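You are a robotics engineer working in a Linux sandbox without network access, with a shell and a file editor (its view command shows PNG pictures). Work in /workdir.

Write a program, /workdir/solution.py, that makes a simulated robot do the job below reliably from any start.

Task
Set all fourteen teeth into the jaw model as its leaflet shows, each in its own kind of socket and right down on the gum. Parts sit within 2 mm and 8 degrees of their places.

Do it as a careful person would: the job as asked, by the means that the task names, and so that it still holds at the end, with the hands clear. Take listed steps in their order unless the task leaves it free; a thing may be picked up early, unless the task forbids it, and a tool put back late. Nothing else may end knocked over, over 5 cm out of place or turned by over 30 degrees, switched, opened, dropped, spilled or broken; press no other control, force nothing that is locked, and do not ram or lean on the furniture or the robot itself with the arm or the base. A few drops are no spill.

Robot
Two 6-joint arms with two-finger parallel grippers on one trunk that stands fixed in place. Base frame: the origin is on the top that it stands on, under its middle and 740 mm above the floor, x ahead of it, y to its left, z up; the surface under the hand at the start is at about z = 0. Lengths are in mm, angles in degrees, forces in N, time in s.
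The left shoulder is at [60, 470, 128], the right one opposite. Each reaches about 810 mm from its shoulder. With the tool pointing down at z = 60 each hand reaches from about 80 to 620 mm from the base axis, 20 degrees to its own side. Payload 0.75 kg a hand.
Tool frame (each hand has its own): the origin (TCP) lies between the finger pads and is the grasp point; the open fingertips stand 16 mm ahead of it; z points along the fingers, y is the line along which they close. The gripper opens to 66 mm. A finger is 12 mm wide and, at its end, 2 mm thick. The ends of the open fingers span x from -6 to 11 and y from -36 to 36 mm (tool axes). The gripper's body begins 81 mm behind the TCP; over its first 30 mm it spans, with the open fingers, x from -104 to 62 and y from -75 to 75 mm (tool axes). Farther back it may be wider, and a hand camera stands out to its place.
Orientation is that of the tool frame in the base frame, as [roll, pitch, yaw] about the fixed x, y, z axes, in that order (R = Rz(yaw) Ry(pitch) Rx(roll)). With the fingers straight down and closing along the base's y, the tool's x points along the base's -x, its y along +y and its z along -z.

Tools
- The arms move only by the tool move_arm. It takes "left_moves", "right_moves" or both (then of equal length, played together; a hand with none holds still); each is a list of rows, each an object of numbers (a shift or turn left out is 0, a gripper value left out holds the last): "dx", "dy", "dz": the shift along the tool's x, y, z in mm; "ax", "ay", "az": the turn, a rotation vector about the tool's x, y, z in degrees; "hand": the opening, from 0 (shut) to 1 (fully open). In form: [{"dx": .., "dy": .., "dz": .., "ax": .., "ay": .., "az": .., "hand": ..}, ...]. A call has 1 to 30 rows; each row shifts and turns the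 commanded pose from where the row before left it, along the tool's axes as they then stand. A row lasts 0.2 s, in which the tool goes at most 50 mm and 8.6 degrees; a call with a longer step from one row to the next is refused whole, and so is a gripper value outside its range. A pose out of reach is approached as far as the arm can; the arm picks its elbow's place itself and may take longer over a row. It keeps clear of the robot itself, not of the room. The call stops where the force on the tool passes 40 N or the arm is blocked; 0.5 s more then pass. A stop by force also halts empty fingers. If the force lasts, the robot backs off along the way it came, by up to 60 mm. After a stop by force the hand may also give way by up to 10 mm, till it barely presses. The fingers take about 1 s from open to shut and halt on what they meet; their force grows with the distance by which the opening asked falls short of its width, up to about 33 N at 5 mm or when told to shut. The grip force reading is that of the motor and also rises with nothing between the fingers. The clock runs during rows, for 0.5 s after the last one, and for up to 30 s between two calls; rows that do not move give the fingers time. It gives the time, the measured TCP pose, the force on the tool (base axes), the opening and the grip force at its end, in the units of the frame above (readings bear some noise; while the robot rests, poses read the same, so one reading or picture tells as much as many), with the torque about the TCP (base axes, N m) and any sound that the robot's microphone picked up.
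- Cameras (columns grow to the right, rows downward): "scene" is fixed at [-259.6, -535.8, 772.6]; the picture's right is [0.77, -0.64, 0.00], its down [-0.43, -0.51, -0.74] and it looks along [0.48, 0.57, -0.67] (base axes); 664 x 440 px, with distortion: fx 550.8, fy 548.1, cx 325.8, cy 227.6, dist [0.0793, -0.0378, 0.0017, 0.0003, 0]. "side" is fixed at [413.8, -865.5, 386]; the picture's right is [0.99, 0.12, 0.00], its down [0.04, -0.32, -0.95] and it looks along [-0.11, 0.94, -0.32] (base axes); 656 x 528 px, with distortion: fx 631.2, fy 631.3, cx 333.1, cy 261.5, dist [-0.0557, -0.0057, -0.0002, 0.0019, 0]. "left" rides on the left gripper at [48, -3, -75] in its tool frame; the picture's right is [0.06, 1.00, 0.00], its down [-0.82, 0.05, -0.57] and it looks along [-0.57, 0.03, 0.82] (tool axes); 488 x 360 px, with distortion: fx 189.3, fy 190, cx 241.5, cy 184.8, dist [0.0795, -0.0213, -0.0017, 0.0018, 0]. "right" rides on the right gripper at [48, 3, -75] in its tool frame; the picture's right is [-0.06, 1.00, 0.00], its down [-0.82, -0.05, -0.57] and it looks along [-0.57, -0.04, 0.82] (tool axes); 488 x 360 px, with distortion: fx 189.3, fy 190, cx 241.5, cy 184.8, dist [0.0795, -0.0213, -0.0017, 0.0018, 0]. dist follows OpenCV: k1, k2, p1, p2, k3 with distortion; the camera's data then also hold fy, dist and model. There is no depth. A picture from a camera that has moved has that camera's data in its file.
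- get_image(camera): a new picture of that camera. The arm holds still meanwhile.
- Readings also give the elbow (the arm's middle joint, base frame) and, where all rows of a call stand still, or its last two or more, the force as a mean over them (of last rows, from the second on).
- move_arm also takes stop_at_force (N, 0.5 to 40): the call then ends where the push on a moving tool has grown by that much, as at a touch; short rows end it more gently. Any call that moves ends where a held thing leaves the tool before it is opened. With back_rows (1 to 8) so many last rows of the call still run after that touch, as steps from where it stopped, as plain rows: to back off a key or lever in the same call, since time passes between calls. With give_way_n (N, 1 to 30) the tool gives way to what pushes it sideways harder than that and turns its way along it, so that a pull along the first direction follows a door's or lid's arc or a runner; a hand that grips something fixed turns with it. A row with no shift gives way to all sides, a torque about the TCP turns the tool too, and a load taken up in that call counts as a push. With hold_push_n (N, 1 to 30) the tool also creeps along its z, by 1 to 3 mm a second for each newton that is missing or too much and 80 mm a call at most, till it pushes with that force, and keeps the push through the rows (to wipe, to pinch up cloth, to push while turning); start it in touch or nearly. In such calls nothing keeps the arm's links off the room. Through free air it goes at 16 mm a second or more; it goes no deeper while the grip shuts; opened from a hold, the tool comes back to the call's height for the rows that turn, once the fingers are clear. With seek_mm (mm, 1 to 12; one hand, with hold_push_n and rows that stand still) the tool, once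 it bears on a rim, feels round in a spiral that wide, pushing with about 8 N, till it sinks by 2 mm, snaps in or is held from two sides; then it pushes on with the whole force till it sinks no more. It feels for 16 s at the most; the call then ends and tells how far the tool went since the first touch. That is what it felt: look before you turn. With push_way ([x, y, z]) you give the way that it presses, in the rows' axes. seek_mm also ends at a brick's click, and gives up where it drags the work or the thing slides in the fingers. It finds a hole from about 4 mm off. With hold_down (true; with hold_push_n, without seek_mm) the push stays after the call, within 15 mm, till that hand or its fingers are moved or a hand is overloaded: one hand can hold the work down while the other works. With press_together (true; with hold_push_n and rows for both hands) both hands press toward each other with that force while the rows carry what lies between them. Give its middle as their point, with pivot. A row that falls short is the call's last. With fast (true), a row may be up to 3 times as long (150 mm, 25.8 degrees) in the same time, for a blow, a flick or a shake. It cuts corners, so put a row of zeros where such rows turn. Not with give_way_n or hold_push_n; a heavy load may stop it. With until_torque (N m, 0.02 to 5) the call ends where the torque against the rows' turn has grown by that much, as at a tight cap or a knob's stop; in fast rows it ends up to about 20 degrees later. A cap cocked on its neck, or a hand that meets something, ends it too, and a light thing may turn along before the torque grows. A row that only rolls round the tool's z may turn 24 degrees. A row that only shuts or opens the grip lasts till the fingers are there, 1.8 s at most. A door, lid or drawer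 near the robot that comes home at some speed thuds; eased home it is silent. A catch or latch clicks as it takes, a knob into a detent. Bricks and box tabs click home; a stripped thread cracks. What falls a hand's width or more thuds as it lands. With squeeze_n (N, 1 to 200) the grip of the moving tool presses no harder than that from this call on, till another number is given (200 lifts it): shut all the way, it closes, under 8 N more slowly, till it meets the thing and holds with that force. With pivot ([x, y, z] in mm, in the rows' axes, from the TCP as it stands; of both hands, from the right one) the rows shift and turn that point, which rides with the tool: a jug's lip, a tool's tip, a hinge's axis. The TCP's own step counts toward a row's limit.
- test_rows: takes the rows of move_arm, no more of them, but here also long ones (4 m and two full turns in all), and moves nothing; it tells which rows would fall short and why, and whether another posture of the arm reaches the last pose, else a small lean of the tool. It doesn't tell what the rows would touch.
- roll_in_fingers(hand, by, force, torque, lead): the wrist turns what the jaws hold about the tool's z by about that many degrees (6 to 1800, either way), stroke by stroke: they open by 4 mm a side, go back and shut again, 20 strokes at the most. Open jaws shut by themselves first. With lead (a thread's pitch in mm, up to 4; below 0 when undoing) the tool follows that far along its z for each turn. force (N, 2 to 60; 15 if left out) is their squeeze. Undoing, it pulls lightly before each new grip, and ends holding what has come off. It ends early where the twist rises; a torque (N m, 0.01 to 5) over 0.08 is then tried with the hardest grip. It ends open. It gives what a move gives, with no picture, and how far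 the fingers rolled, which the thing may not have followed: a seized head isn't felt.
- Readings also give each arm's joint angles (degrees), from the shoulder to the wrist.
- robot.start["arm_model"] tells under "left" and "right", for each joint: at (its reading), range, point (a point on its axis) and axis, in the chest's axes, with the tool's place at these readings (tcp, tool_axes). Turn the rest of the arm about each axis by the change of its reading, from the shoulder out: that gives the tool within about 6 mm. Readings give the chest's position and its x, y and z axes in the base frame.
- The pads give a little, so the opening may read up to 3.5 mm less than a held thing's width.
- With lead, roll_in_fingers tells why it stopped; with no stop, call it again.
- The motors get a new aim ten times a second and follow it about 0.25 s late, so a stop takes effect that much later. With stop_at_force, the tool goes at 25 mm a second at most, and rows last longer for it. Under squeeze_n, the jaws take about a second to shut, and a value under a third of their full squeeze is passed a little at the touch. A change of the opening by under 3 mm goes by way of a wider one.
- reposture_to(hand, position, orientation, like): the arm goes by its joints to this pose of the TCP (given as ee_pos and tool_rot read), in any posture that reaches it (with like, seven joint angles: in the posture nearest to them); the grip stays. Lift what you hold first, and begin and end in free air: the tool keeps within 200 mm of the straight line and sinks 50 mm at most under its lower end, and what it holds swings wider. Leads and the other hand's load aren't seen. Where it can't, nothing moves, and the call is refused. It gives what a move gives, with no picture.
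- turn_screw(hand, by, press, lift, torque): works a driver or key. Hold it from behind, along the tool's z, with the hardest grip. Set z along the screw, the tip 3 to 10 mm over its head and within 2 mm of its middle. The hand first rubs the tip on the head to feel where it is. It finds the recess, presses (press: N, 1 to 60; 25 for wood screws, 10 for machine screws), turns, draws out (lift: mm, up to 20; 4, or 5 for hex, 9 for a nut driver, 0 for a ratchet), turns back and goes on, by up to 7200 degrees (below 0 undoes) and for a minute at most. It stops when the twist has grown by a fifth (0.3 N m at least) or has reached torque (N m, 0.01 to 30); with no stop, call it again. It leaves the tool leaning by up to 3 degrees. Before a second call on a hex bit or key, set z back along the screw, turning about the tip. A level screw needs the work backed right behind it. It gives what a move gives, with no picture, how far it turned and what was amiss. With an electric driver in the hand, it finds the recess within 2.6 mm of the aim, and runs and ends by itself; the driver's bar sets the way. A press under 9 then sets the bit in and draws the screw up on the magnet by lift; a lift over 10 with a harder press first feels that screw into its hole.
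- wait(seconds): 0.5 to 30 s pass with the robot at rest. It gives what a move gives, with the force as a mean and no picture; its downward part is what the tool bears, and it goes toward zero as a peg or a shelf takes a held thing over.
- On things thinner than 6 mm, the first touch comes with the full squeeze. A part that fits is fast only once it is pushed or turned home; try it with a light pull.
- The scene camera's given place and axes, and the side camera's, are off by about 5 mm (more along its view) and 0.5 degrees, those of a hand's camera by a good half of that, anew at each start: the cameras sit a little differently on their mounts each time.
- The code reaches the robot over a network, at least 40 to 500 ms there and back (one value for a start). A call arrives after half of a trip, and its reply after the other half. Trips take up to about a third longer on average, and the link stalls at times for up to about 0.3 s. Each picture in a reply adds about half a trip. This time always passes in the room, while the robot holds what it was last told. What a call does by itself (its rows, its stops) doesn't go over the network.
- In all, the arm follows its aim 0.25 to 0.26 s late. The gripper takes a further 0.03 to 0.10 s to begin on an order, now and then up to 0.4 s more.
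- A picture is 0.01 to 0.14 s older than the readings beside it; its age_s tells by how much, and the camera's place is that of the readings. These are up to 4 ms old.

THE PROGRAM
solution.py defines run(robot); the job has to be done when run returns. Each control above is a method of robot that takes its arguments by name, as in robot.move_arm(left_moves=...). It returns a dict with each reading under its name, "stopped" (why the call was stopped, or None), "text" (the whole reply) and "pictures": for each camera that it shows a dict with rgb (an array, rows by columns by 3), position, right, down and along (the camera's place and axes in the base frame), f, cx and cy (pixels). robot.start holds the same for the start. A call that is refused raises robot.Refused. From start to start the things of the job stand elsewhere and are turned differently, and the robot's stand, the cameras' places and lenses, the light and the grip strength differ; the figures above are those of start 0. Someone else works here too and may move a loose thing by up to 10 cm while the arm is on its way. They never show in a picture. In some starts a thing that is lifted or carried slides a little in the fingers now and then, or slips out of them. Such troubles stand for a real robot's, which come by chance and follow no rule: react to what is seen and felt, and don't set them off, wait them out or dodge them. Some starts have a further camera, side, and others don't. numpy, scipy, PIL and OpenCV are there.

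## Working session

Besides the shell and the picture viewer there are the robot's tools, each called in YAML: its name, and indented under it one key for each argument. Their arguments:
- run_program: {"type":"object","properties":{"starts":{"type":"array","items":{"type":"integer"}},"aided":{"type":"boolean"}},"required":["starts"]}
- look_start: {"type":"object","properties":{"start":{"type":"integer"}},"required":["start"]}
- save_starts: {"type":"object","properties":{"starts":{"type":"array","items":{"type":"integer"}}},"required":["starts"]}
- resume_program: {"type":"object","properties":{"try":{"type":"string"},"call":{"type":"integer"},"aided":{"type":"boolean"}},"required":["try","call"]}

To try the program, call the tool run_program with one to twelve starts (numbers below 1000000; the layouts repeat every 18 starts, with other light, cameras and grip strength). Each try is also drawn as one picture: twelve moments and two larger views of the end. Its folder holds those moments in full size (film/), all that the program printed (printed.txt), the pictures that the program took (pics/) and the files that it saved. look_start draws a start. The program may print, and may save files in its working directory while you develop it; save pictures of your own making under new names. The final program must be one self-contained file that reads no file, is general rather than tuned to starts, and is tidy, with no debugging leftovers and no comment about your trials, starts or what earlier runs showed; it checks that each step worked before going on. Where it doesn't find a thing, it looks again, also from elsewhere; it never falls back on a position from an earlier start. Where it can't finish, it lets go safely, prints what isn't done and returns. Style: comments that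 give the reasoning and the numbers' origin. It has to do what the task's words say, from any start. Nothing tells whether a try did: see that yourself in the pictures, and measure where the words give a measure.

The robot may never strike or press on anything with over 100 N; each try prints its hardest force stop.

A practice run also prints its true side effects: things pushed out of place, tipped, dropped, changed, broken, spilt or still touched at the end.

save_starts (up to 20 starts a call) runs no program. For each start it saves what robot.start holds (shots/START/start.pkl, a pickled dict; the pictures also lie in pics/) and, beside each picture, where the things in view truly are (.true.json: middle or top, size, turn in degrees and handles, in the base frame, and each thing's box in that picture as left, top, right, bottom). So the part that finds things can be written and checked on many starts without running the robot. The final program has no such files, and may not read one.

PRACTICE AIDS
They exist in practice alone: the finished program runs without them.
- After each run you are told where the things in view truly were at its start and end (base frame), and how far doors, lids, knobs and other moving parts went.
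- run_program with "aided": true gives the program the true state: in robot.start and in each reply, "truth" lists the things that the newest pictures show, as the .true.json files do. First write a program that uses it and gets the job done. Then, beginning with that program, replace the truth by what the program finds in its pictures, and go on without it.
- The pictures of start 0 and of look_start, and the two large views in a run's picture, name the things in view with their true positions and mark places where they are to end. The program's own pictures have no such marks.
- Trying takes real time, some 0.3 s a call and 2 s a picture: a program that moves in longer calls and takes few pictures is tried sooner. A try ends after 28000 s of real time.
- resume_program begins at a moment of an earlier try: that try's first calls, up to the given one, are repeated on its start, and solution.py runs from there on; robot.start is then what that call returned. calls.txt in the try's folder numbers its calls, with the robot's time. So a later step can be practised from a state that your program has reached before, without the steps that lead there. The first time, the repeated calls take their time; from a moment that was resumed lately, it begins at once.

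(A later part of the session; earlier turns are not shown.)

run_program:
  starts: [31415,27182,16180,57721,141421,173205,223606,314159,662607,602214,299792,980665]

```text
start 31415: the program ran to its end; ended at 819 s after 427 calls; force stops 0; side effects: none; picture: runs/025_start31415/film.png
truly, at the start (base frame, mm): jaw model base middle [303.0, 10.0, 19.0], turned -90.0 degrees; incisor tooth middle [345.0, -332.0, 23.0], turned 115.0 degrees; incisor tooth middle [119.0, -66.0, 23.0], turned 24.0 degrees; canine tooth middle [146.0, 57.0, 25.0], turned 121.0 degrees; premolar tooth middle [138.0, 153.0, 21.0], turned 107.0 degrees; premolar tooth middle [471.0, 172.0, 21.0], turned 129.0 degrees; molar tooth middle [455.0, 246.0, 21.0], turned -70.0 degrees; molar tooth middle [454.0, -40.0, 21.0], turned 157.0 degrees; incisor tooth middle [444.0, -104.0, 23.0], turned 80.0 degrees; incisor tooth middle [367.0, 377.0, 23.0], turned 75.0 degrees; canine tooth middle [183.0, -97.0, 25.0], turned -151.0 degrees; premolar tooth middle [326.0, -291.0, 21.0], turned 162.0 degrees; premolar tooth middle [449.0, 40.0, 21.0], turned -178.0 degrees; molar tooth middle [413.0, -283.0, 21.0], turned 66.0 degrees; molar tooth middle [447.0, 110.0, 21.0], turned 119.0 degrees; tooth rack middle [310.0, -190.0, 11.0], turned -90.0 degrees
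truly, at the end (base frame, mm): jaw model base middle [303.0, 10.0, 19.0], turned -90.0 degrees; incisor tooth middle [246.0, -15.0, 42.0], turned 118.0 degrees; incisor tooth middle [246.0, 36.0, 42.0], turned 59.0 degrees; canine tooth middle [258.0, -31.0, 44.0], turned -45.0 degrees; premolar tooth middle [294.0, 74.0, 40.0], turned 21.0 degrees; premolar tooth middle [275.0, 64.0, 40.0], turned -147.0 degrees; molar tooth middle [320.0, 82.0, 40.0], turned 13.0 degrees; molar tooth middle [352.0, -66.0, 40.0], turned -2.0 degrees; incisor tooth middle [240.0, 1.0, 42.0], turned -80.0 degrees; incisor tooth middle [240.0, 19.0, 42.0], turned 80.0 degrees; canine tooth middle [258.0, 51.0, 44.0], turned -135.0 degrees; premolar tooth middle [275.0, -43.0, 40.0], turned 148.0 degrees; premolar tooth middle [295.0, -53.0, 40.0], turned 159.0 degrees; molar tooth middle [320.0, -61.0, 40.0], turned -13.0 degrees; molar tooth middle [351.0, 86.0, 40.0], turned -177.0 degrees; cooling fan middle [245.0, -405.0, 30.0], turned 0.0 degrees
14 of 14 teeth are set.

start 27182: the program ran to its end; ended at 1026 s after 465 calls; force stops 0; side effects: none; picture: runs/025_start27182/film.png
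truly, at the start (base frame, mm): jaw model base middle [303.0, 10.0, 19.0], turned -90.0 degrees; incisor tooth middle [439.0, -115.0, 23.0], turned 33.0 degrees; incisor tooth middle [221.0, -211.0, 8.0], turned -69.0 degrees; canine tooth middle [158.0, 102.0, 25.0], turned 160.0 degrees; premolar tooth middle [462.0, 133.0, 21.0], turned 38.0 degrees; premolar tooth middle [360.0, 345.0, 21.0], turned -101.0 degrees; molar tooth middle [250.0, 329.0, 21.0], turned 125.0 degrees; molar tooth middle [414.0, 330.0, 21.0], turned -140.0 degrees; incisor tooth middle [377.0, -126.0, 23.0], turned 0.0 degrees; incisor tooth middle [264.0, 140.0, 23.0], turned -3.0 degrees; canine tooth middle [185.0, -90.0, 25.0], turned 175.0 degrees; premolar tooth middle [86.0, -132.0, 21.0], turned -112.0 degrees; premolar tooth middle [319.0, 304.0, 21.0], turned 96.0 degrees; molar tooth middle [438.0, 52.0, 21.0], turned 141.0 degrees; molar tooth middle [196.0, -151.0, 21.0], turned 19.0 degrees; driver module middle [355.0, -405.0, 21.0], turned 0.0 degrees
truly, at the end (base frame, mm): jaw model base middle [303.0, 10.0, 19.0], turned -90.0 degrees; incisor tooth middle [246.0, 35.0, 42.0], turned 60.0 degrees; incisor tooth middle [240.0, 19.0, 42.0], turned -100.0 degrees; canine tooth middle [258.0, -31.0, 44.0], turned -45.0 degrees; premolar tooth middle [294.0, 74.0, 40.0], turned 23.0 degrees; premolar tooth middle [275.0, 64.0, 40.0], turned 32.0 degrees; molar tooth middle [320.0, 82.0, 40.0], turned -167.0 degrees; molar tooth middle [352.0, 86.0, 40.0], turned 3.0 degrees; incisor tooth middle [246.0, -15.0, 42.0], turned 119.0 degrees; incisor tooth middle [240.0, 1.0, 42.0], turned 100.0 degrees; canine tooth middle [258.0, 51.0, 44.0], turned 44.0 degrees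; premolar tooth middle [294.0, -53.0, 40.0], turned 159.0 degrees; premolar tooth middle [275.0, -44.0, 40.0], turned 148.0 degrees; molar tooth middle [351.0, -66.0, 40.0], turned 178.0 degrees; molar tooth middle [320.0, -62.0, 40.0], turned 166.0 degrees; cooling fan middle [245.0, -405.0, 30.0], turned 0.0 degrees
14 of 14 teeth are set.

start 16180: the program ran to its end; ended at 983 s after 546 calls; force stops 0; side effects: none; picture: runs/025_start16180/film.png
truly, at the start (base frame, mm): jaw model base middle [291.0, -4.0, 19.0], turned 172.0 degrees; incisor tooth middle [87.0, -164.0, 23.0], turned 64.0 degrees; incisor tooth middle [179.0, -147.0, 23.0], turned 86.0 degrees; canine tooth middle [90.0, -120.0, 25.0], turned -100.0 degrees; premolar tooth middle [452.0, 86.0, 21.0], turned 106.0 degrees; premolar tooth middle [334.0, 362.0, 21.0], turned -175.0 degrees; molar tooth middle [260.0, 145.0, 21.0], turned 55.0 degrees; molar tooth middle [450.0, 31.0, 21.0], turned 26.0 degrees; incisor tooth middle [184.0, -228.0, 23.0], turned 15.0 degrees; incisor tooth middle [356.0, 338.0, 7.0], turned -65.0 degrees; canine tooth middle [452.0, -310.0, 25.0], turned 5.0 degrees; premolar tooth middle [474.0, -242.0, 21.0], turned 65.0 degrees; premolar tooth middle [100.0, 42.0, 21.0], turned -14.0 degrees; molar tooth middle [273.0, -286.0, 21.0], turned 144.0 degrees; molar tooth middle [448.0, 133.0, 21.0], turned 101.0 degrees; tooth rack middle [302.0, 234.0, 11.0], turned -90.0 degrees
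truly, at the end (base frame, mm): jaw model base middle [291.0, -4.0, 19.0], turned 172.0 degrees; incisor tooth middle [291.0, 60.0, 42.0], turned 3.0 degrees; incisor tooth middle [324.0, 49.0, 42.0], turned 142.0 degrees; canine tooth middle [257.0, 46.0, 44.0], turned -143.0 degrees; premolar tooth middle [348.0, 16.0, 40.0], turned -66.0 degrees; premolar tooth middle [242.0, 31.0, 40.0], turned 50.0 degrees; molar tooth middle [359.0, -62.0, 40.0], turned -95.0 degrees; molar tooth middle [210.0, -41.0, 40.0], turned -101.0 degrees; incisor tooth middle [274.0, 56.0, 42.0], turned 21.0 degrees; incisor tooth middle [309.0, 57.0, 42.0], turned 159.0 degrees; canine tooth middle [338.0, 35.0, 44.0], turned 126.0 degrees; premolar tooth middle [229.0, 14.0, 40.0], turned -121.0 degrees; premolar tooth middle [356.0, -4.0, 40.0], turned 105.0 degrees; molar tooth middle [359.0, -30.0, 40.0], turned -85.0 degrees; molar tooth middle [218.0, -10.0, 40.0], turned -110.0 degrees; cooling fan middle [245.0, -405.0, 30.0], turned 0.0 degrees
Trying again: the molar is not where it was seen.
Trying again: the molar at [259. 143.  23.] is gone.
Trying again: the incisor at [354. 343.   7.] is unclear.
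14 of 14 teeth are set.

start 57721: the program ran to its end; ended at 778 s after 447 calls; force stops 0; side effects: none; picture: runs/025_start57721/film.png
truly, at the start (base frame, mm): jaw model base middle [304.0, 5.0, 19.0], turned -87.0 degrees; incisor tooth middle [418.0, -274.0, 23.0], turned 57.0 degrees; incisor tooth middle [165.0, -47.0, 23.0], turned 112.0 degrees; canine tooth middle [443.0, 28.0, 25.0], turned -90.0 degrees; premolar tooth middle [442.0, 152.0, 21.0], turned 165.0 degrees; premolar tooth middle [474.0, -22.0, 21.0], turned -108.0 degrees; molar tooth middle [146.0, 116.0, 21.0], turned -173.0 degrees; molar tooth middle [57.0, 105.0, 21.0], turned -115.0 degrees; incisor tooth middle [182.0, -211.0, 23.0], turned 8.0 degrees; incisor tooth middle [441.0, 85.0, 23.0], turned -164.0 degrees; canine tooth middle [123.0, -27.0, 25.0], turned 136.0 degrees; premolar tooth middle [146.0, -256.0, 21.0], turned 104.0 degrees; premolar tooth middle [346.0, 304.0, 21.0], turned 131.0 degrees; molar tooth middle [104.0, -156.0, 21.0], turned -100.0 degrees; molar tooth middle [153.0, 52.0, 21.0], turned 64.0 degrees; tooth rack middle [310.0, -190.0, 11.0], turned -90.0 degrees
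truly, at the end (base frame, mm): jaw model base middle [304.0, 5.0, 19.0], turned -87.0 degrees; incisor tooth middle [241.0, -7.0, 42.0], turned -77.0 degrees; incisor tooth middle [246.0, 27.0, 42.0], turned 62.0 degrees; canine tooth middle [261.0, -38.0, 44.0], turned -44.0 degrees; premolar tooth middle [292.0, 68.0, 40.0], turned -155.0 degrees; premolar tooth middle [299.0, -59.0, 40.0], turned 162.0 degrees; molar tooth middle [318.0, 78.0, 40.0], turned 16.0 degrees; molar tooth middle [325.0, -66.0, 40.0], turned 171.0 degrees; incisor tooth middle [249.0, -23.0, 42.0], turned -57.0 degrees; incisor tooth middle [241.0, 11.0, 42.0], turned 82.0 degrees; canine tooth middle [257.0, 43.0, 44.0], turned 47.0 degrees; premolar tooth middle [279.0, -50.0, 40.0], turned -29.0 degrees; premolar tooth middle [274.0, 57.0, 40.0], turned -145.0 degrees; molar tooth middle [356.0, -68.0, 40.0], turned 0.0 degrees; molar tooth middle [349.0, 83.0, 40.0], turned -174.0 degrees; cooling fan middle [245.0, -405.0, 30.0], turned 0.0 degrees
Trying again: the molar is not where it was seen.
Trying again: the molar at [ 54. 107.  24.] is gone.
14 of 14 teeth are set.

start 141421: the program ran to its end; ended at 759 s after 448 calls; force stops 0; side effects: none; picture: runs/025_start141421/film.png
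truly, at the start (base frame, mm): jaw model base middle [304.0, 5.0, 19.0], turned -87.0 degrees; incisor tooth middle [418.0, -274.0, 23.0], turned 57.0 degrees; incisor tooth middle [165.0, -47.0, 23.0], turned 112.0 degrees; canine tooth middle [443.0, 28.0, 25.0], turned -90.0 degrees; premolar tooth middle [442.0, 151.0, 21.0], turned 165.0 degrees; premolar tooth middle [474.0, -22.0, 21.0], turned -108.0 degrees; molar tooth middle [146.0, 116.0, 21.0], turned -173.0 degrees; molar tooth middle [57.0, 105.0, 21.0], turned -115.0 degrees; incisor tooth middle [182.0, -211.0, 23.0], turned 8.0 degrees; incisor tooth middle [442.0, 85.0, 23.0], turned -164.0 degrees; canine tooth middle [123.0, -27.0, 25.0], turned 136.0 degrees; premolar tooth middle [146.0, -256.0, 21.0], turned 104.0 degrees; premolar tooth middle [346.0, 304.0, 21.0], turned 131.0 degrees; molar tooth middle [104.0, -156.0, 21.0], turned -100.0 degrees; molar tooth middle [153.0, 52.0, 21.0], turned 64.0 degrees; tooth rack middle [310.0, 210.0, 11.0], turned -90.0 degrees
truly, at the end (base frame, mm): jaw model base middle [304.0, 5.0, 19.0], turned -87.0 degrees; incisor tooth middle [242.0, -7.0, 42.0], turned -78.0 degrees; incisor tooth middle [249.0, -23.0, 42.0], turned -57.0 degrees; canine tooth middle [262.0, -38.0, 44.0], turned -40.0 degrees; premolar tooth middle [292.0, 68.0, 40.0], turned -155.0 degrees; premolar tooth middle [299.0, -59.0, 40.0], turned -18.0 degrees; molar tooth middle [318.0, 77.0, 40.0], turned 16.0 degrees; molar tooth middle [349.0, 83.0, 40.0], turned 6.0 degrees; incisor tooth middle [241.0, 11.0, 42.0], turned 82.0 degrees; incisor tooth middle [246.0, 28.0, 42.0], turned 63.0 degrees; canine tooth middle [257.0, 44.0, 44.0], turned 47.0 degrees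; premolar tooth middle [279.0, -50.0, 40.0], turned 150.0 degrees; premolar tooth middle [274.0, 57.0, 40.0], turned -145.0 degrees; molar tooth middle [356.0, -68.0, 40.0], turned -1.0 degrees; molar tooth middle [324.0, -66.0, 40.0], turned -10.0 degrees; cooling fan middle [245.0, -405.0, 30.0], turned 0.0 degrees
14 of 14 teeth are set.

start 173205: the program ran to its end; ended at 772 s after 441 calls; force stops 0; side effects: none; picture: runs/025_start173205/film.png
truly, at the start (base frame, mm): jaw model base middle [303.0, 22.0, 19.0], turned -90.0 degrees; incisor tooth middle [172.0, 19.0, 23.0], turned -64.0 degrees; incisor tooth middle [462.0, -275.0, 23.0], turned 54.0 degrees; canine tooth middle [265.0, -328.0, 25.0], turned -108.0 degrees; premolar tooth middle [148.0, 147.0, 21.0], turned 115.0 degrees; premolar tooth middle [441.0, -43.0, 21.0], turned -120.0 degrees; molar tooth middle [433.0, 78.0, 21.0], turned -152.0 degrees; molar tooth middle [151.0, -35.0, 21.0], turned -164.0 degrees; incisor tooth middle [274.0, -283.0, 23.0], turned 64.0 degrees; incisor tooth middle [458.0, 198.0, 23.0], turned -76.0 degrees; canine tooth middle [442.0, 9.0, 25.0], turned 147.0 degrees; premolar tooth middle [109.0, -187.0, 21.0], turned 98.0 degrees; premolar tooth middle [276.0, 324.0, 21.0], turned 77.0 degrees; molar tooth middle [445.0, -123.0, 21.0], turned 163.0 degrees; molar tooth middle [178.0, 333.0, 21.0], turned 115.0 degrees; tooth rack middle [310.0, -190.0, 11.0], turned -90.0 degrees
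truly, at the end (base frame, mm): jaw model base middle [303.0, 22.0, 19.0], turned -90.0 degrees; incisor tooth middle [246.0, -3.0, 42.0], turned 120.0 degrees; incisor tooth middle [239.0, 31.0, 42.0], turned -100.0 degrees; canine tooth middle [258.0, -19.0, 44.0], turned -45.0 degrees; premolar tooth middle [275.0, 76.0, 40.0], turned -148.0 degrees; premolar tooth middle [294.0, 85.0, 40.0], turned -158.0 degrees; molar tooth middle [351.0, -54.0, 40.0], turned 178.0 degrees; molar tooth middle [351.0, 97.0, 40.0], turned -177.0 degrees; incisor tooth middle [240.0, 13.0, 42.0], turned 101.0 degrees; incisor tooth middle [246.0, 47.0, 42.0], turned 60.0 degrees; canine tooth middle [258.0, 63.0, 44.0], turned -136.0 degrees; premolar tooth middle [294.0, -41.0, 40.0], turned -22.0 degrees; premolar tooth middle [275.0, -32.0, 40.0], turned -32.0 degrees; molar tooth middle [319.0, -50.0, 40.0], turned 167.0 degrees; molar tooth middle [320.0, 93.0, 40.0], turned -168.0 degrees; cooling fan middle [245.0, -405.0, 30.0], turned 0.0 degrees
14 of 14 teeth are set.

start 223606: the program ran to its end; ended at 915 s after 507 calls; force stops 0; side effects: none; picture: runs/025_start223606/film.png
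truly, at the start (base frame, mm): jaw model base middle [305.0, 16.0, 19.0], turned -96.0 degrees; incisor tooth middle [460.0, -40.0, 7.0], turned 99.0 degrees; incisor tooth middle [166.0, -247.0, 23.0], turned -73.0 degrees; canine tooth middle [268.0, -285.0, 25.0], turned -8.0 degrees; premolar tooth middle [282.0, 339.0, 21.0], turned -34.0 degrees; premolar tooth middle [442.0, 345.0, 21.0], turned 71.0 degrees; molar tooth middle [452.0, 218.0, 21.0], turned 113.0 degrees; molar tooth middle [336.0, 341.0, 21.0], turned 44.0 degrees; incisor tooth middle [164.0, 107.0, 23.0], turned -124.0 degrees; incisor tooth middle [447.0, 268.0, 23.0], turned 74.0 degrees; canine tooth middle [123.0, -22.0, 25.0], turned 47.0 degrees; premolar tooth middle [102.0, -200.0, 21.0], turned 44.0 degrees; premolar tooth middle [467.0, 148.0, 21.0], turned 41.0 degrees; molar tooth middle [451.0, -94.0, 13.0], turned -159.0 degrees; molar tooth middle [463.0, 40.0, 21.0], turned 12.0 degrees; tooth rack middle [361.0, -179.0, 11.0], turned -83.0 degrees
truly, at the end (base frame, mm): jaw model base middle [305.0, 16.0, 19.0], turned -96.0 degrees; incisor tooth middle [251.0, 47.0, 42.0], turned 54.0 degrees; incisor tooth middle [243.0, 32.0, 42.0], turned -106.0 degrees; canine tooth middle [257.0, -20.0, 44.0], turned -50.0 degrees; premolar tooth middle [282.0, 73.0, 40.0], turned 26.0 degrees; premolar tooth middle [272.0, -35.0, 40.0], turned -38.0 degrees; molar tooth middle [361.0, 87.0, 40.0], turned -3.0 degrees; molar tooth middle [329.0, 86.0, 40.0], turned -173.0 degrees; incisor tooth middle [241.0, 14.0, 42.0], turned 95.0 degrees; incisor tooth middle [246.0, -3.0, 42.0], turned -66.0 degrees; canine tooth middle [264.0, 61.0, 44.0], turned -141.0 degrees;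 premolar tooth middle [290.0, -46.0, 40.0], turned -27.0 degrees; premolar tooth middle [303.0, 81.0, 40.0], turned 17.0 degrees; molar tooth middle [315.0, -57.0, 40.0], turned 162.0 degrees; molar tooth middle [346.0, -64.0, 40.0], turned -9.0 degrees; cooling fan middle [245.0, -405.0, 30.0], turned 0.0 degrees
Trying again: the molar is not where it was seen.
Trying again: the molar at [460.  38.  25.] is gone.
14 of 14 teeth are set.

start 314159: the program ran to its end; ended at 757 s after 438 calls; force stops 0; side effects: none; picture: runs/025_start314159/film.png
truly, at the start (base frame, mm): jaw model base middle [303.0, 10.0, 19.0], turned -90.0 degrees; incisor tooth middle [345.0, -332.0, 23.0], turned 115.0 degrees; incisor tooth middle [119.0, -66.0, 23.0], turned 24.0 degrees; canine tooth middle [146.0, 57.0, 25.0], turned 121.0 degrees; premolar tooth middle [138.0, 153.0, 21.0], turned 107.0 degrees; premolar tooth middle [471.0, 172.0, 21.0], turned 129.0 degrees; molar tooth middle [455.0, 245.0, 21.0], turned -70.0 degrees; molar tooth middle [454.0, -40.0, 21.0], turned 157.0 degrees; incisor tooth middle [444.0, -104.0, 23.0], turned 80.0 degrees; incisor tooth middle [367.0, 377.0, 23.0], turned 75.0 degrees; canine tooth middle [182.0, -97.0, 25.0], turned -151.0 degrees; premolar tooth middle [326.0, -291.0, 21.0], turned 162.0 degrees; premolar tooth middle [449.0, 40.0, 21.0], turned -178.0 degrees; molar tooth middle [413.0, -283.0, 21.0], turned 66.0 degrees; molar tooth middle [447.0, 110.0, 21.0], turned 119.0 degrees; tooth rack middle [310.0, -190.0, 11.0], turned -90.0 degrees
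truly, at the end (base frame, mm): jaw model base middle [303.0, 10.0, 19.0], turned -90.0 degrees; incisor tooth middle [246.0, -15.0, 42.0], turned 119.0 degrees; incisor tooth middle [246.0, 35.0, 42.0], turned 60.0 degrees; canine tooth middle [258.0, -31.0, 44.0], turned -45.0 degrees; premolar tooth middle [295.0, 73.0, 40.0], turned 22.0 degrees; premolar tooth middle [275.0, 64.0, 40.0], turned -148.0 degrees; molar tooth middle [351.0, 86.0, 40.0], turned 2.0 degrees; molar tooth middle [320.0, -61.0, 40.0], turned 168.0 degrees; incisor tooth middle [240.0, 1.0, 42.0], turned -80.0 degrees; incisor tooth middle [240.0, 19.0, 42.0], turned -100.0 degrees; canine tooth middle [258.0, 51.0, 44.0], turned 44.0 degrees; premolar tooth middle [275.0, -44.0, 40.0], turned 149.0 degrees; premolar tooth middle [294.0, -54.0, 40.0], turned 159.0 degrees; molar tooth middle [352.0, -66.0, 40.0], turned -3.0 degrees; molar tooth middle [320.0, 81.0, 40.0], turned -167.0 degrees; cooling fan middle [245.0, -405.0, 30.0], turned 0.0 degrees
14 of 14 teeth are set.

start 662607: the program ran to its end; ended at 889 s after 443 calls; force stops 0; side effects: none; picture: runs/025_start662607/film.png
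truly, at the start (base frame, mm): jaw model base middle [303.0, 22.0, 19.0], turned -90.0 degrees; incisor tooth middle [172.0, 19.0, 23.0], turned -64.0 degrees; incisor tooth middle [462.0, -275.0, 23.0], turned 54.0 degrees; canine tooth middle [265.0, -328.0, 25.0], turned -108.0 degrees; premolar tooth middle [148.0, 147.0, 21.0], turned 115.0 degrees; premolar tooth middle [441.0, -43.0, 21.0], turned -120.0 degrees; molar tooth middle [433.0, 79.0, 21.0], turned -152.0 degrees; molar tooth middle [151.0, -35.0, 21.0], turned -164.0 degrees; incisor tooth middle [274.0, -283.0, 23.0], turned 64.0 degrees; incisor tooth middle [458.0, 198.0, 23.0], turned -76.0 degrees; canine tooth middle [442.0, 9.0, 25.0], turned 147.0 degrees; premolar tooth middle [109.0, -187.0, 21.0], turned 98.0 degrees; premolar tooth middle [276.0, 324.0, 21.0], turned 77.0 degrees; molar tooth middle [445.0, -123.0, 21.0], turned 163.0 degrees; molar tooth middle [178.0, 333.0, 21.0], turned 115.0 degrees; tooth rack middle [310.0, -190.0, 11.0], turned -90.0 degrees
truly, at the end (base frame, mm): jaw model base middle [303.0, 22.0, 19.0], turned -90.0 degrees; incisor tooth middle [246.0, -3.0, 42.0], turned 120.0 degrees; incisor tooth middle [246.0, 48.0, 42.0], turned -120.0 degrees; canine tooth middle [258.0, -19.0, 44.0], turned -45.0 degrees; premolar tooth middle [275.0, 76.0, 40.0], turned 33.0 degrees; premolar tooth middle [294.0, 86.0, 40.0], turned -158.0 degrees; molar tooth middle [351.0, 98.0, 40.0], turned 2.0 degrees; molar tooth middle [351.0, -54.0, 40.0], turned 177.0 degrees; incisor tooth middle [240.0, 13.0, 42.0], turned -79.0 degrees; incisor tooth middle [239.0, 31.0, 42.0], turned -101.0 degrees; canine tooth middle [258.0, 63.0, 44.0], turned -138.0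 degrees; premolar tooth middle [294.0, -41.0, 40.0], turned 157.0 degrees; premolar tooth middle [275.0, -32.0, 40.0], turned -32.0 degrees; molar tooth middle [319.0, -50.0, 40.0], turned -13.0 degrees; molar tooth middle [320.0, 94.0, 40.0], turned 13.0 degrees; cooling fan middle [245.0, -405.0, 30.0], turned 0.0 degrees
14 of 14 teeth are set.

start 602214: the program ran to its end; ended at 778 s after 458 calls; force stops 0; side effects: none; picture: runs/025_start602214/film.png
truly, at the start (base frame, mm): jaw model base middle [321.0, 10.0, 19.0], turned -91.0 degrees; incisor tooth middle [249.0, -295.0, 23.0], turned -62.0 degrees; incisor tooth middle [301.0, -320.0, 23.0], turned 55.0 degrees; canine tooth middle [458.0, 90.0, 25.0], turned -2.0 degrees; premolar tooth middle [124.0, -6.0, 21.0], turned -102.0 degrees; premolar tooth middle [182.0, 3.0, 21.0], turned -86.0 degrees; molar tooth middle [480.0, 282.0, 21.0], turned -59.0 degrees; molar tooth middle [286.0, 371.0, 21.0], turned -171.0 degrees; incisor tooth middle [296.0, -122.0, 23.0], turned 75.0 degrees; incisor tooth middle [485.0, 24.0, 23.0], turned 61.0 degrees; canine tooth middle [166.0, -191.0, 25.0], turned -140.0 degrees; premolar tooth middle [170.0, -54.0, 21.0], turned 11.0 degrees; premolar tooth middle [128.0, 227.0, 21.0], turned 89.0 degrees; molar tooth middle [154.0, -107.0, 21.0], turned -123.0 degrees; molar tooth middle [468.0, 144.0, 21.0], turned 37.0 degrees; tooth rack middle [310.0, -190.0, 11.0], turned -90.0 degrees
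truly, at the end (base frame, mm): jaw model base middle [321.0, 10.0, 19.0], turned -91.0 degrees; incisor tooth middle [264.0, -14.0, 42.0], turned -63.0 degrees; incisor tooth middle [258.0, 3.0, 42.0], turned -81.0 degrees; canine tooth middle [277.0, 51.0, 44.0], turned -136.0 degrees; premolar tooth middle [314.0, 74.0, 40.0], turned 21.0 degrees; premolar tooth middle [311.0, -53.0, 40.0], turned -24.0 degrees; molar tooth middle [371.0, 85.0, 40.0], turned 2.0 degrees; molar tooth middle [340.0, 81.0, 40.0], turned 12.0 degrees; incisor tooth middle [265.0, 36.0, 42.0], turned 58.0 degrees; incisor tooth middle [258.0, 20.0, 42.0], turned 78.0 degrees; canine tooth middle [275.0, -30.0, 44.0], turned -46.0 degrees; premolar tooth middle [292.0, -43.0, 40.0], turned -33.0 degrees; premolar tooth middle [294.0, 64.0, 40.0], turned -149.0 degrees; molar tooth middle [368.0, -67.0, 40.0], turned -4.0 degrees; molar tooth middle [336.0, -62.0, 40.0], turned -13.0 degrees; cooling fan middle [245.0, -405.0, 30.0], turned 0.0 degrees
14 of 14 teeth are set.

start 299792: the program ran to its end; ended at 876 s after 464 calls; force stops 0; side effects: none; picture: runs/025_start299792/film.png
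truly, at the start (base frame, mm): jaw model base middle [303.0, 10.0, 19.0], turned -90.0 degrees; incisor tooth middle [439.0, -115.0, 23.0], turned 33.0 degrees; incisor tooth middle [221.0, -211.0, 8.0], turned -69.0 degrees; canine tooth middle [158.0, 102.0, 25.0], turned 160.0 degrees; premolar tooth middle [462.0, 133.0, 21.0], turned 38.0 degrees; premolar tooth middle [360.0, 345.0, 21.0], turned -101.0 degrees; molar tooth middle [250.0, 329.0, 21.0], turned 125.0 degrees; molar tooth middle [414.0, 330.0, 21.0], turned -140.0 degrees; incisor tooth middle [377.0, -126.0, 23.0], turned 0.0 degrees; incisor tooth middle [264.0, 140.0, 23.0], turned -3.0 degrees; canine tooth middle [185.0, -90.0, 25.0], turned 175.0 degrees; premolar tooth middle [86.0, -132.0, 21.0], turned -112.0 degrees; premolar tooth middle [319.0, 304.0, 21.0], turned 96.0 degrees; molar tooth middle [438.0, 52.0, 21.0], turned 141.0 degrees; molar tooth middle [196.0, -151.0, 21.0], turned 19.0 degrees; driver module middle [355.0, -405.0, 21.0], turned 0.0 degrees
truly, at the end (base frame, mm): jaw model base middle [303.0, 10.0, 19.0], turned -90.0 degrees; incisor tooth middle [240.0, 1.0, 42.0], turned 101.0 degrees; incisor tooth middle [240.0, 18.0, 42.0], turned -101.0 degrees; canine tooth middle [258.0, 50.0, 44.0], turned 45.0 degrees; premolar tooth middle [294.0, 73.0, 40.0], turned 23.0 degrees; premolar tooth middle [275.0, 64.0, 40.0], turned 32.0 degrees; molar tooth middle [351.0, 86.0, 40.0], turned -177.0 degrees; molar tooth middle [320.0, 82.0, 40.0], turned 14.0 degrees; incisor tooth middle [246.0, -16.0, 42.0], turned -60.0 degrees; incisor tooth middle [246.0, 35.0, 42.0], turned -120.0 degrees; canine tooth middle [258.0, -31.0, 44.0], turned -45.0 degrees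; premolar tooth middle [294.0, -53.0, 40.0], turned -23.0 degrees; premolar tooth middle [275.0, -44.0, 40.0], turned 148.0 degrees; molar tooth middle [320.0, -62.0, 40.0], turned 167.0 degrees; molar tooth middle [351.0, -66.0, 40.0], turned 177.0 degrees; cooling fan middle [245.0, -405.0, 30.0], turned 0.0 degrees
14 of 14 teeth are set.

start 980665: the program ran to its end; ended at 1036 s after 478 calls; force stops 0; side effects: none; picture: runs/025_start980665/film.png
truly, at the start (base frame, mm): jaw model base middle [303.0, 110.0, 19.0], turned -90.0 degrees; incisor tooth middle [478.0, 26.0, 23.0], turned -78.0 degrees; incisor tooth middle [136.0, -74.0, 23.0], turned -161.0 degrees; canine tooth middle [107.0, -17.0, 25.0], turned -46.0 degrees; premolar tooth middle [89.0, 227.0, 21.0], turned -51.0 degrees; premolar tooth middle [286.0, 407.0, 21.0], turned -123.0 degrees; molar tooth middle [415.0, 247.0, 21.0], turned 137.0 degrees; molar tooth middle [141.0, 205.0, 21.0], turned 62.0 degrees; incisor tooth middle [464.0, -124.0, 23.0], turned -114.0 degrees; incisor tooth middle [448.0, 172.0, 23.0], turned 49.0 degrees; canine tooth middle [445.0, -67.0, 25.0], turned 63.0 degrees; premolar tooth middle [256.0, -241.0, 21.0], turned -117.0 degrees; premolar tooth middle [462.0, 105.0, 21.0], turned -133.0 degrees; molar tooth middle [467.0, -22.0, 21.0], turned 108.0 degrees; molar tooth middle [148.0, 58.0, 21.0], turned -53.0 degrees; tooth rack middle [310.0, -90.0, 11.0], turned -90.0 degrees
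truly, at the end (base frame, mm): jaw model base middle [303.0, 110.0, 19.0], turned -90.0 degrees; incisor tooth middle [246.0, 136.0, 42.0], turned 60.0 degrees; incisor tooth middle [240.0, 119.0, 42.0], turned -100.0 degrees; canine tooth middle [258.0, 151.0, 44.0], turned -133.0 degrees; premolar tooth middle [294.0, 173.0, 40.0], turned -158.0 degrees; premolar tooth middle [275.0, 164.0, 40.0], turned 31.0 degrees; molar tooth middle [320.0, 39.0, 40.0], turned -13.0 degrees; molar tooth middle [320.0, 181.0, 40.0], turned 13.0 degrees; incisor tooth middle [240.0, 101.0, 42.0], turned -78.0 degrees; incisor tooth middle [246.0, 84.0, 42.0], turned 120.0 degrees; canine tooth middle [258.0, 70.0, 44.0], turned 136.0 degrees; premolar tooth middle [275.0, 56.0, 40.0], turned 149.0 degrees; premolar tooth middle [294.0, 47.0, 40.0], turned 157.0 degrees; molar tooth middle [352.0, 186.0, 40.0], turned -177.0 degrees; molar tooth middle [351.0, 34.0, 40.0], turned -2.0 degrees; lamp bar middle [225.0, -435.0, 5.0], turned -88.0 degrees
Trying again: the molar is not where it was seen.
Trying again: the molar at [479. -18.  26.] is gone.
14 of 14 teeth are set.
```

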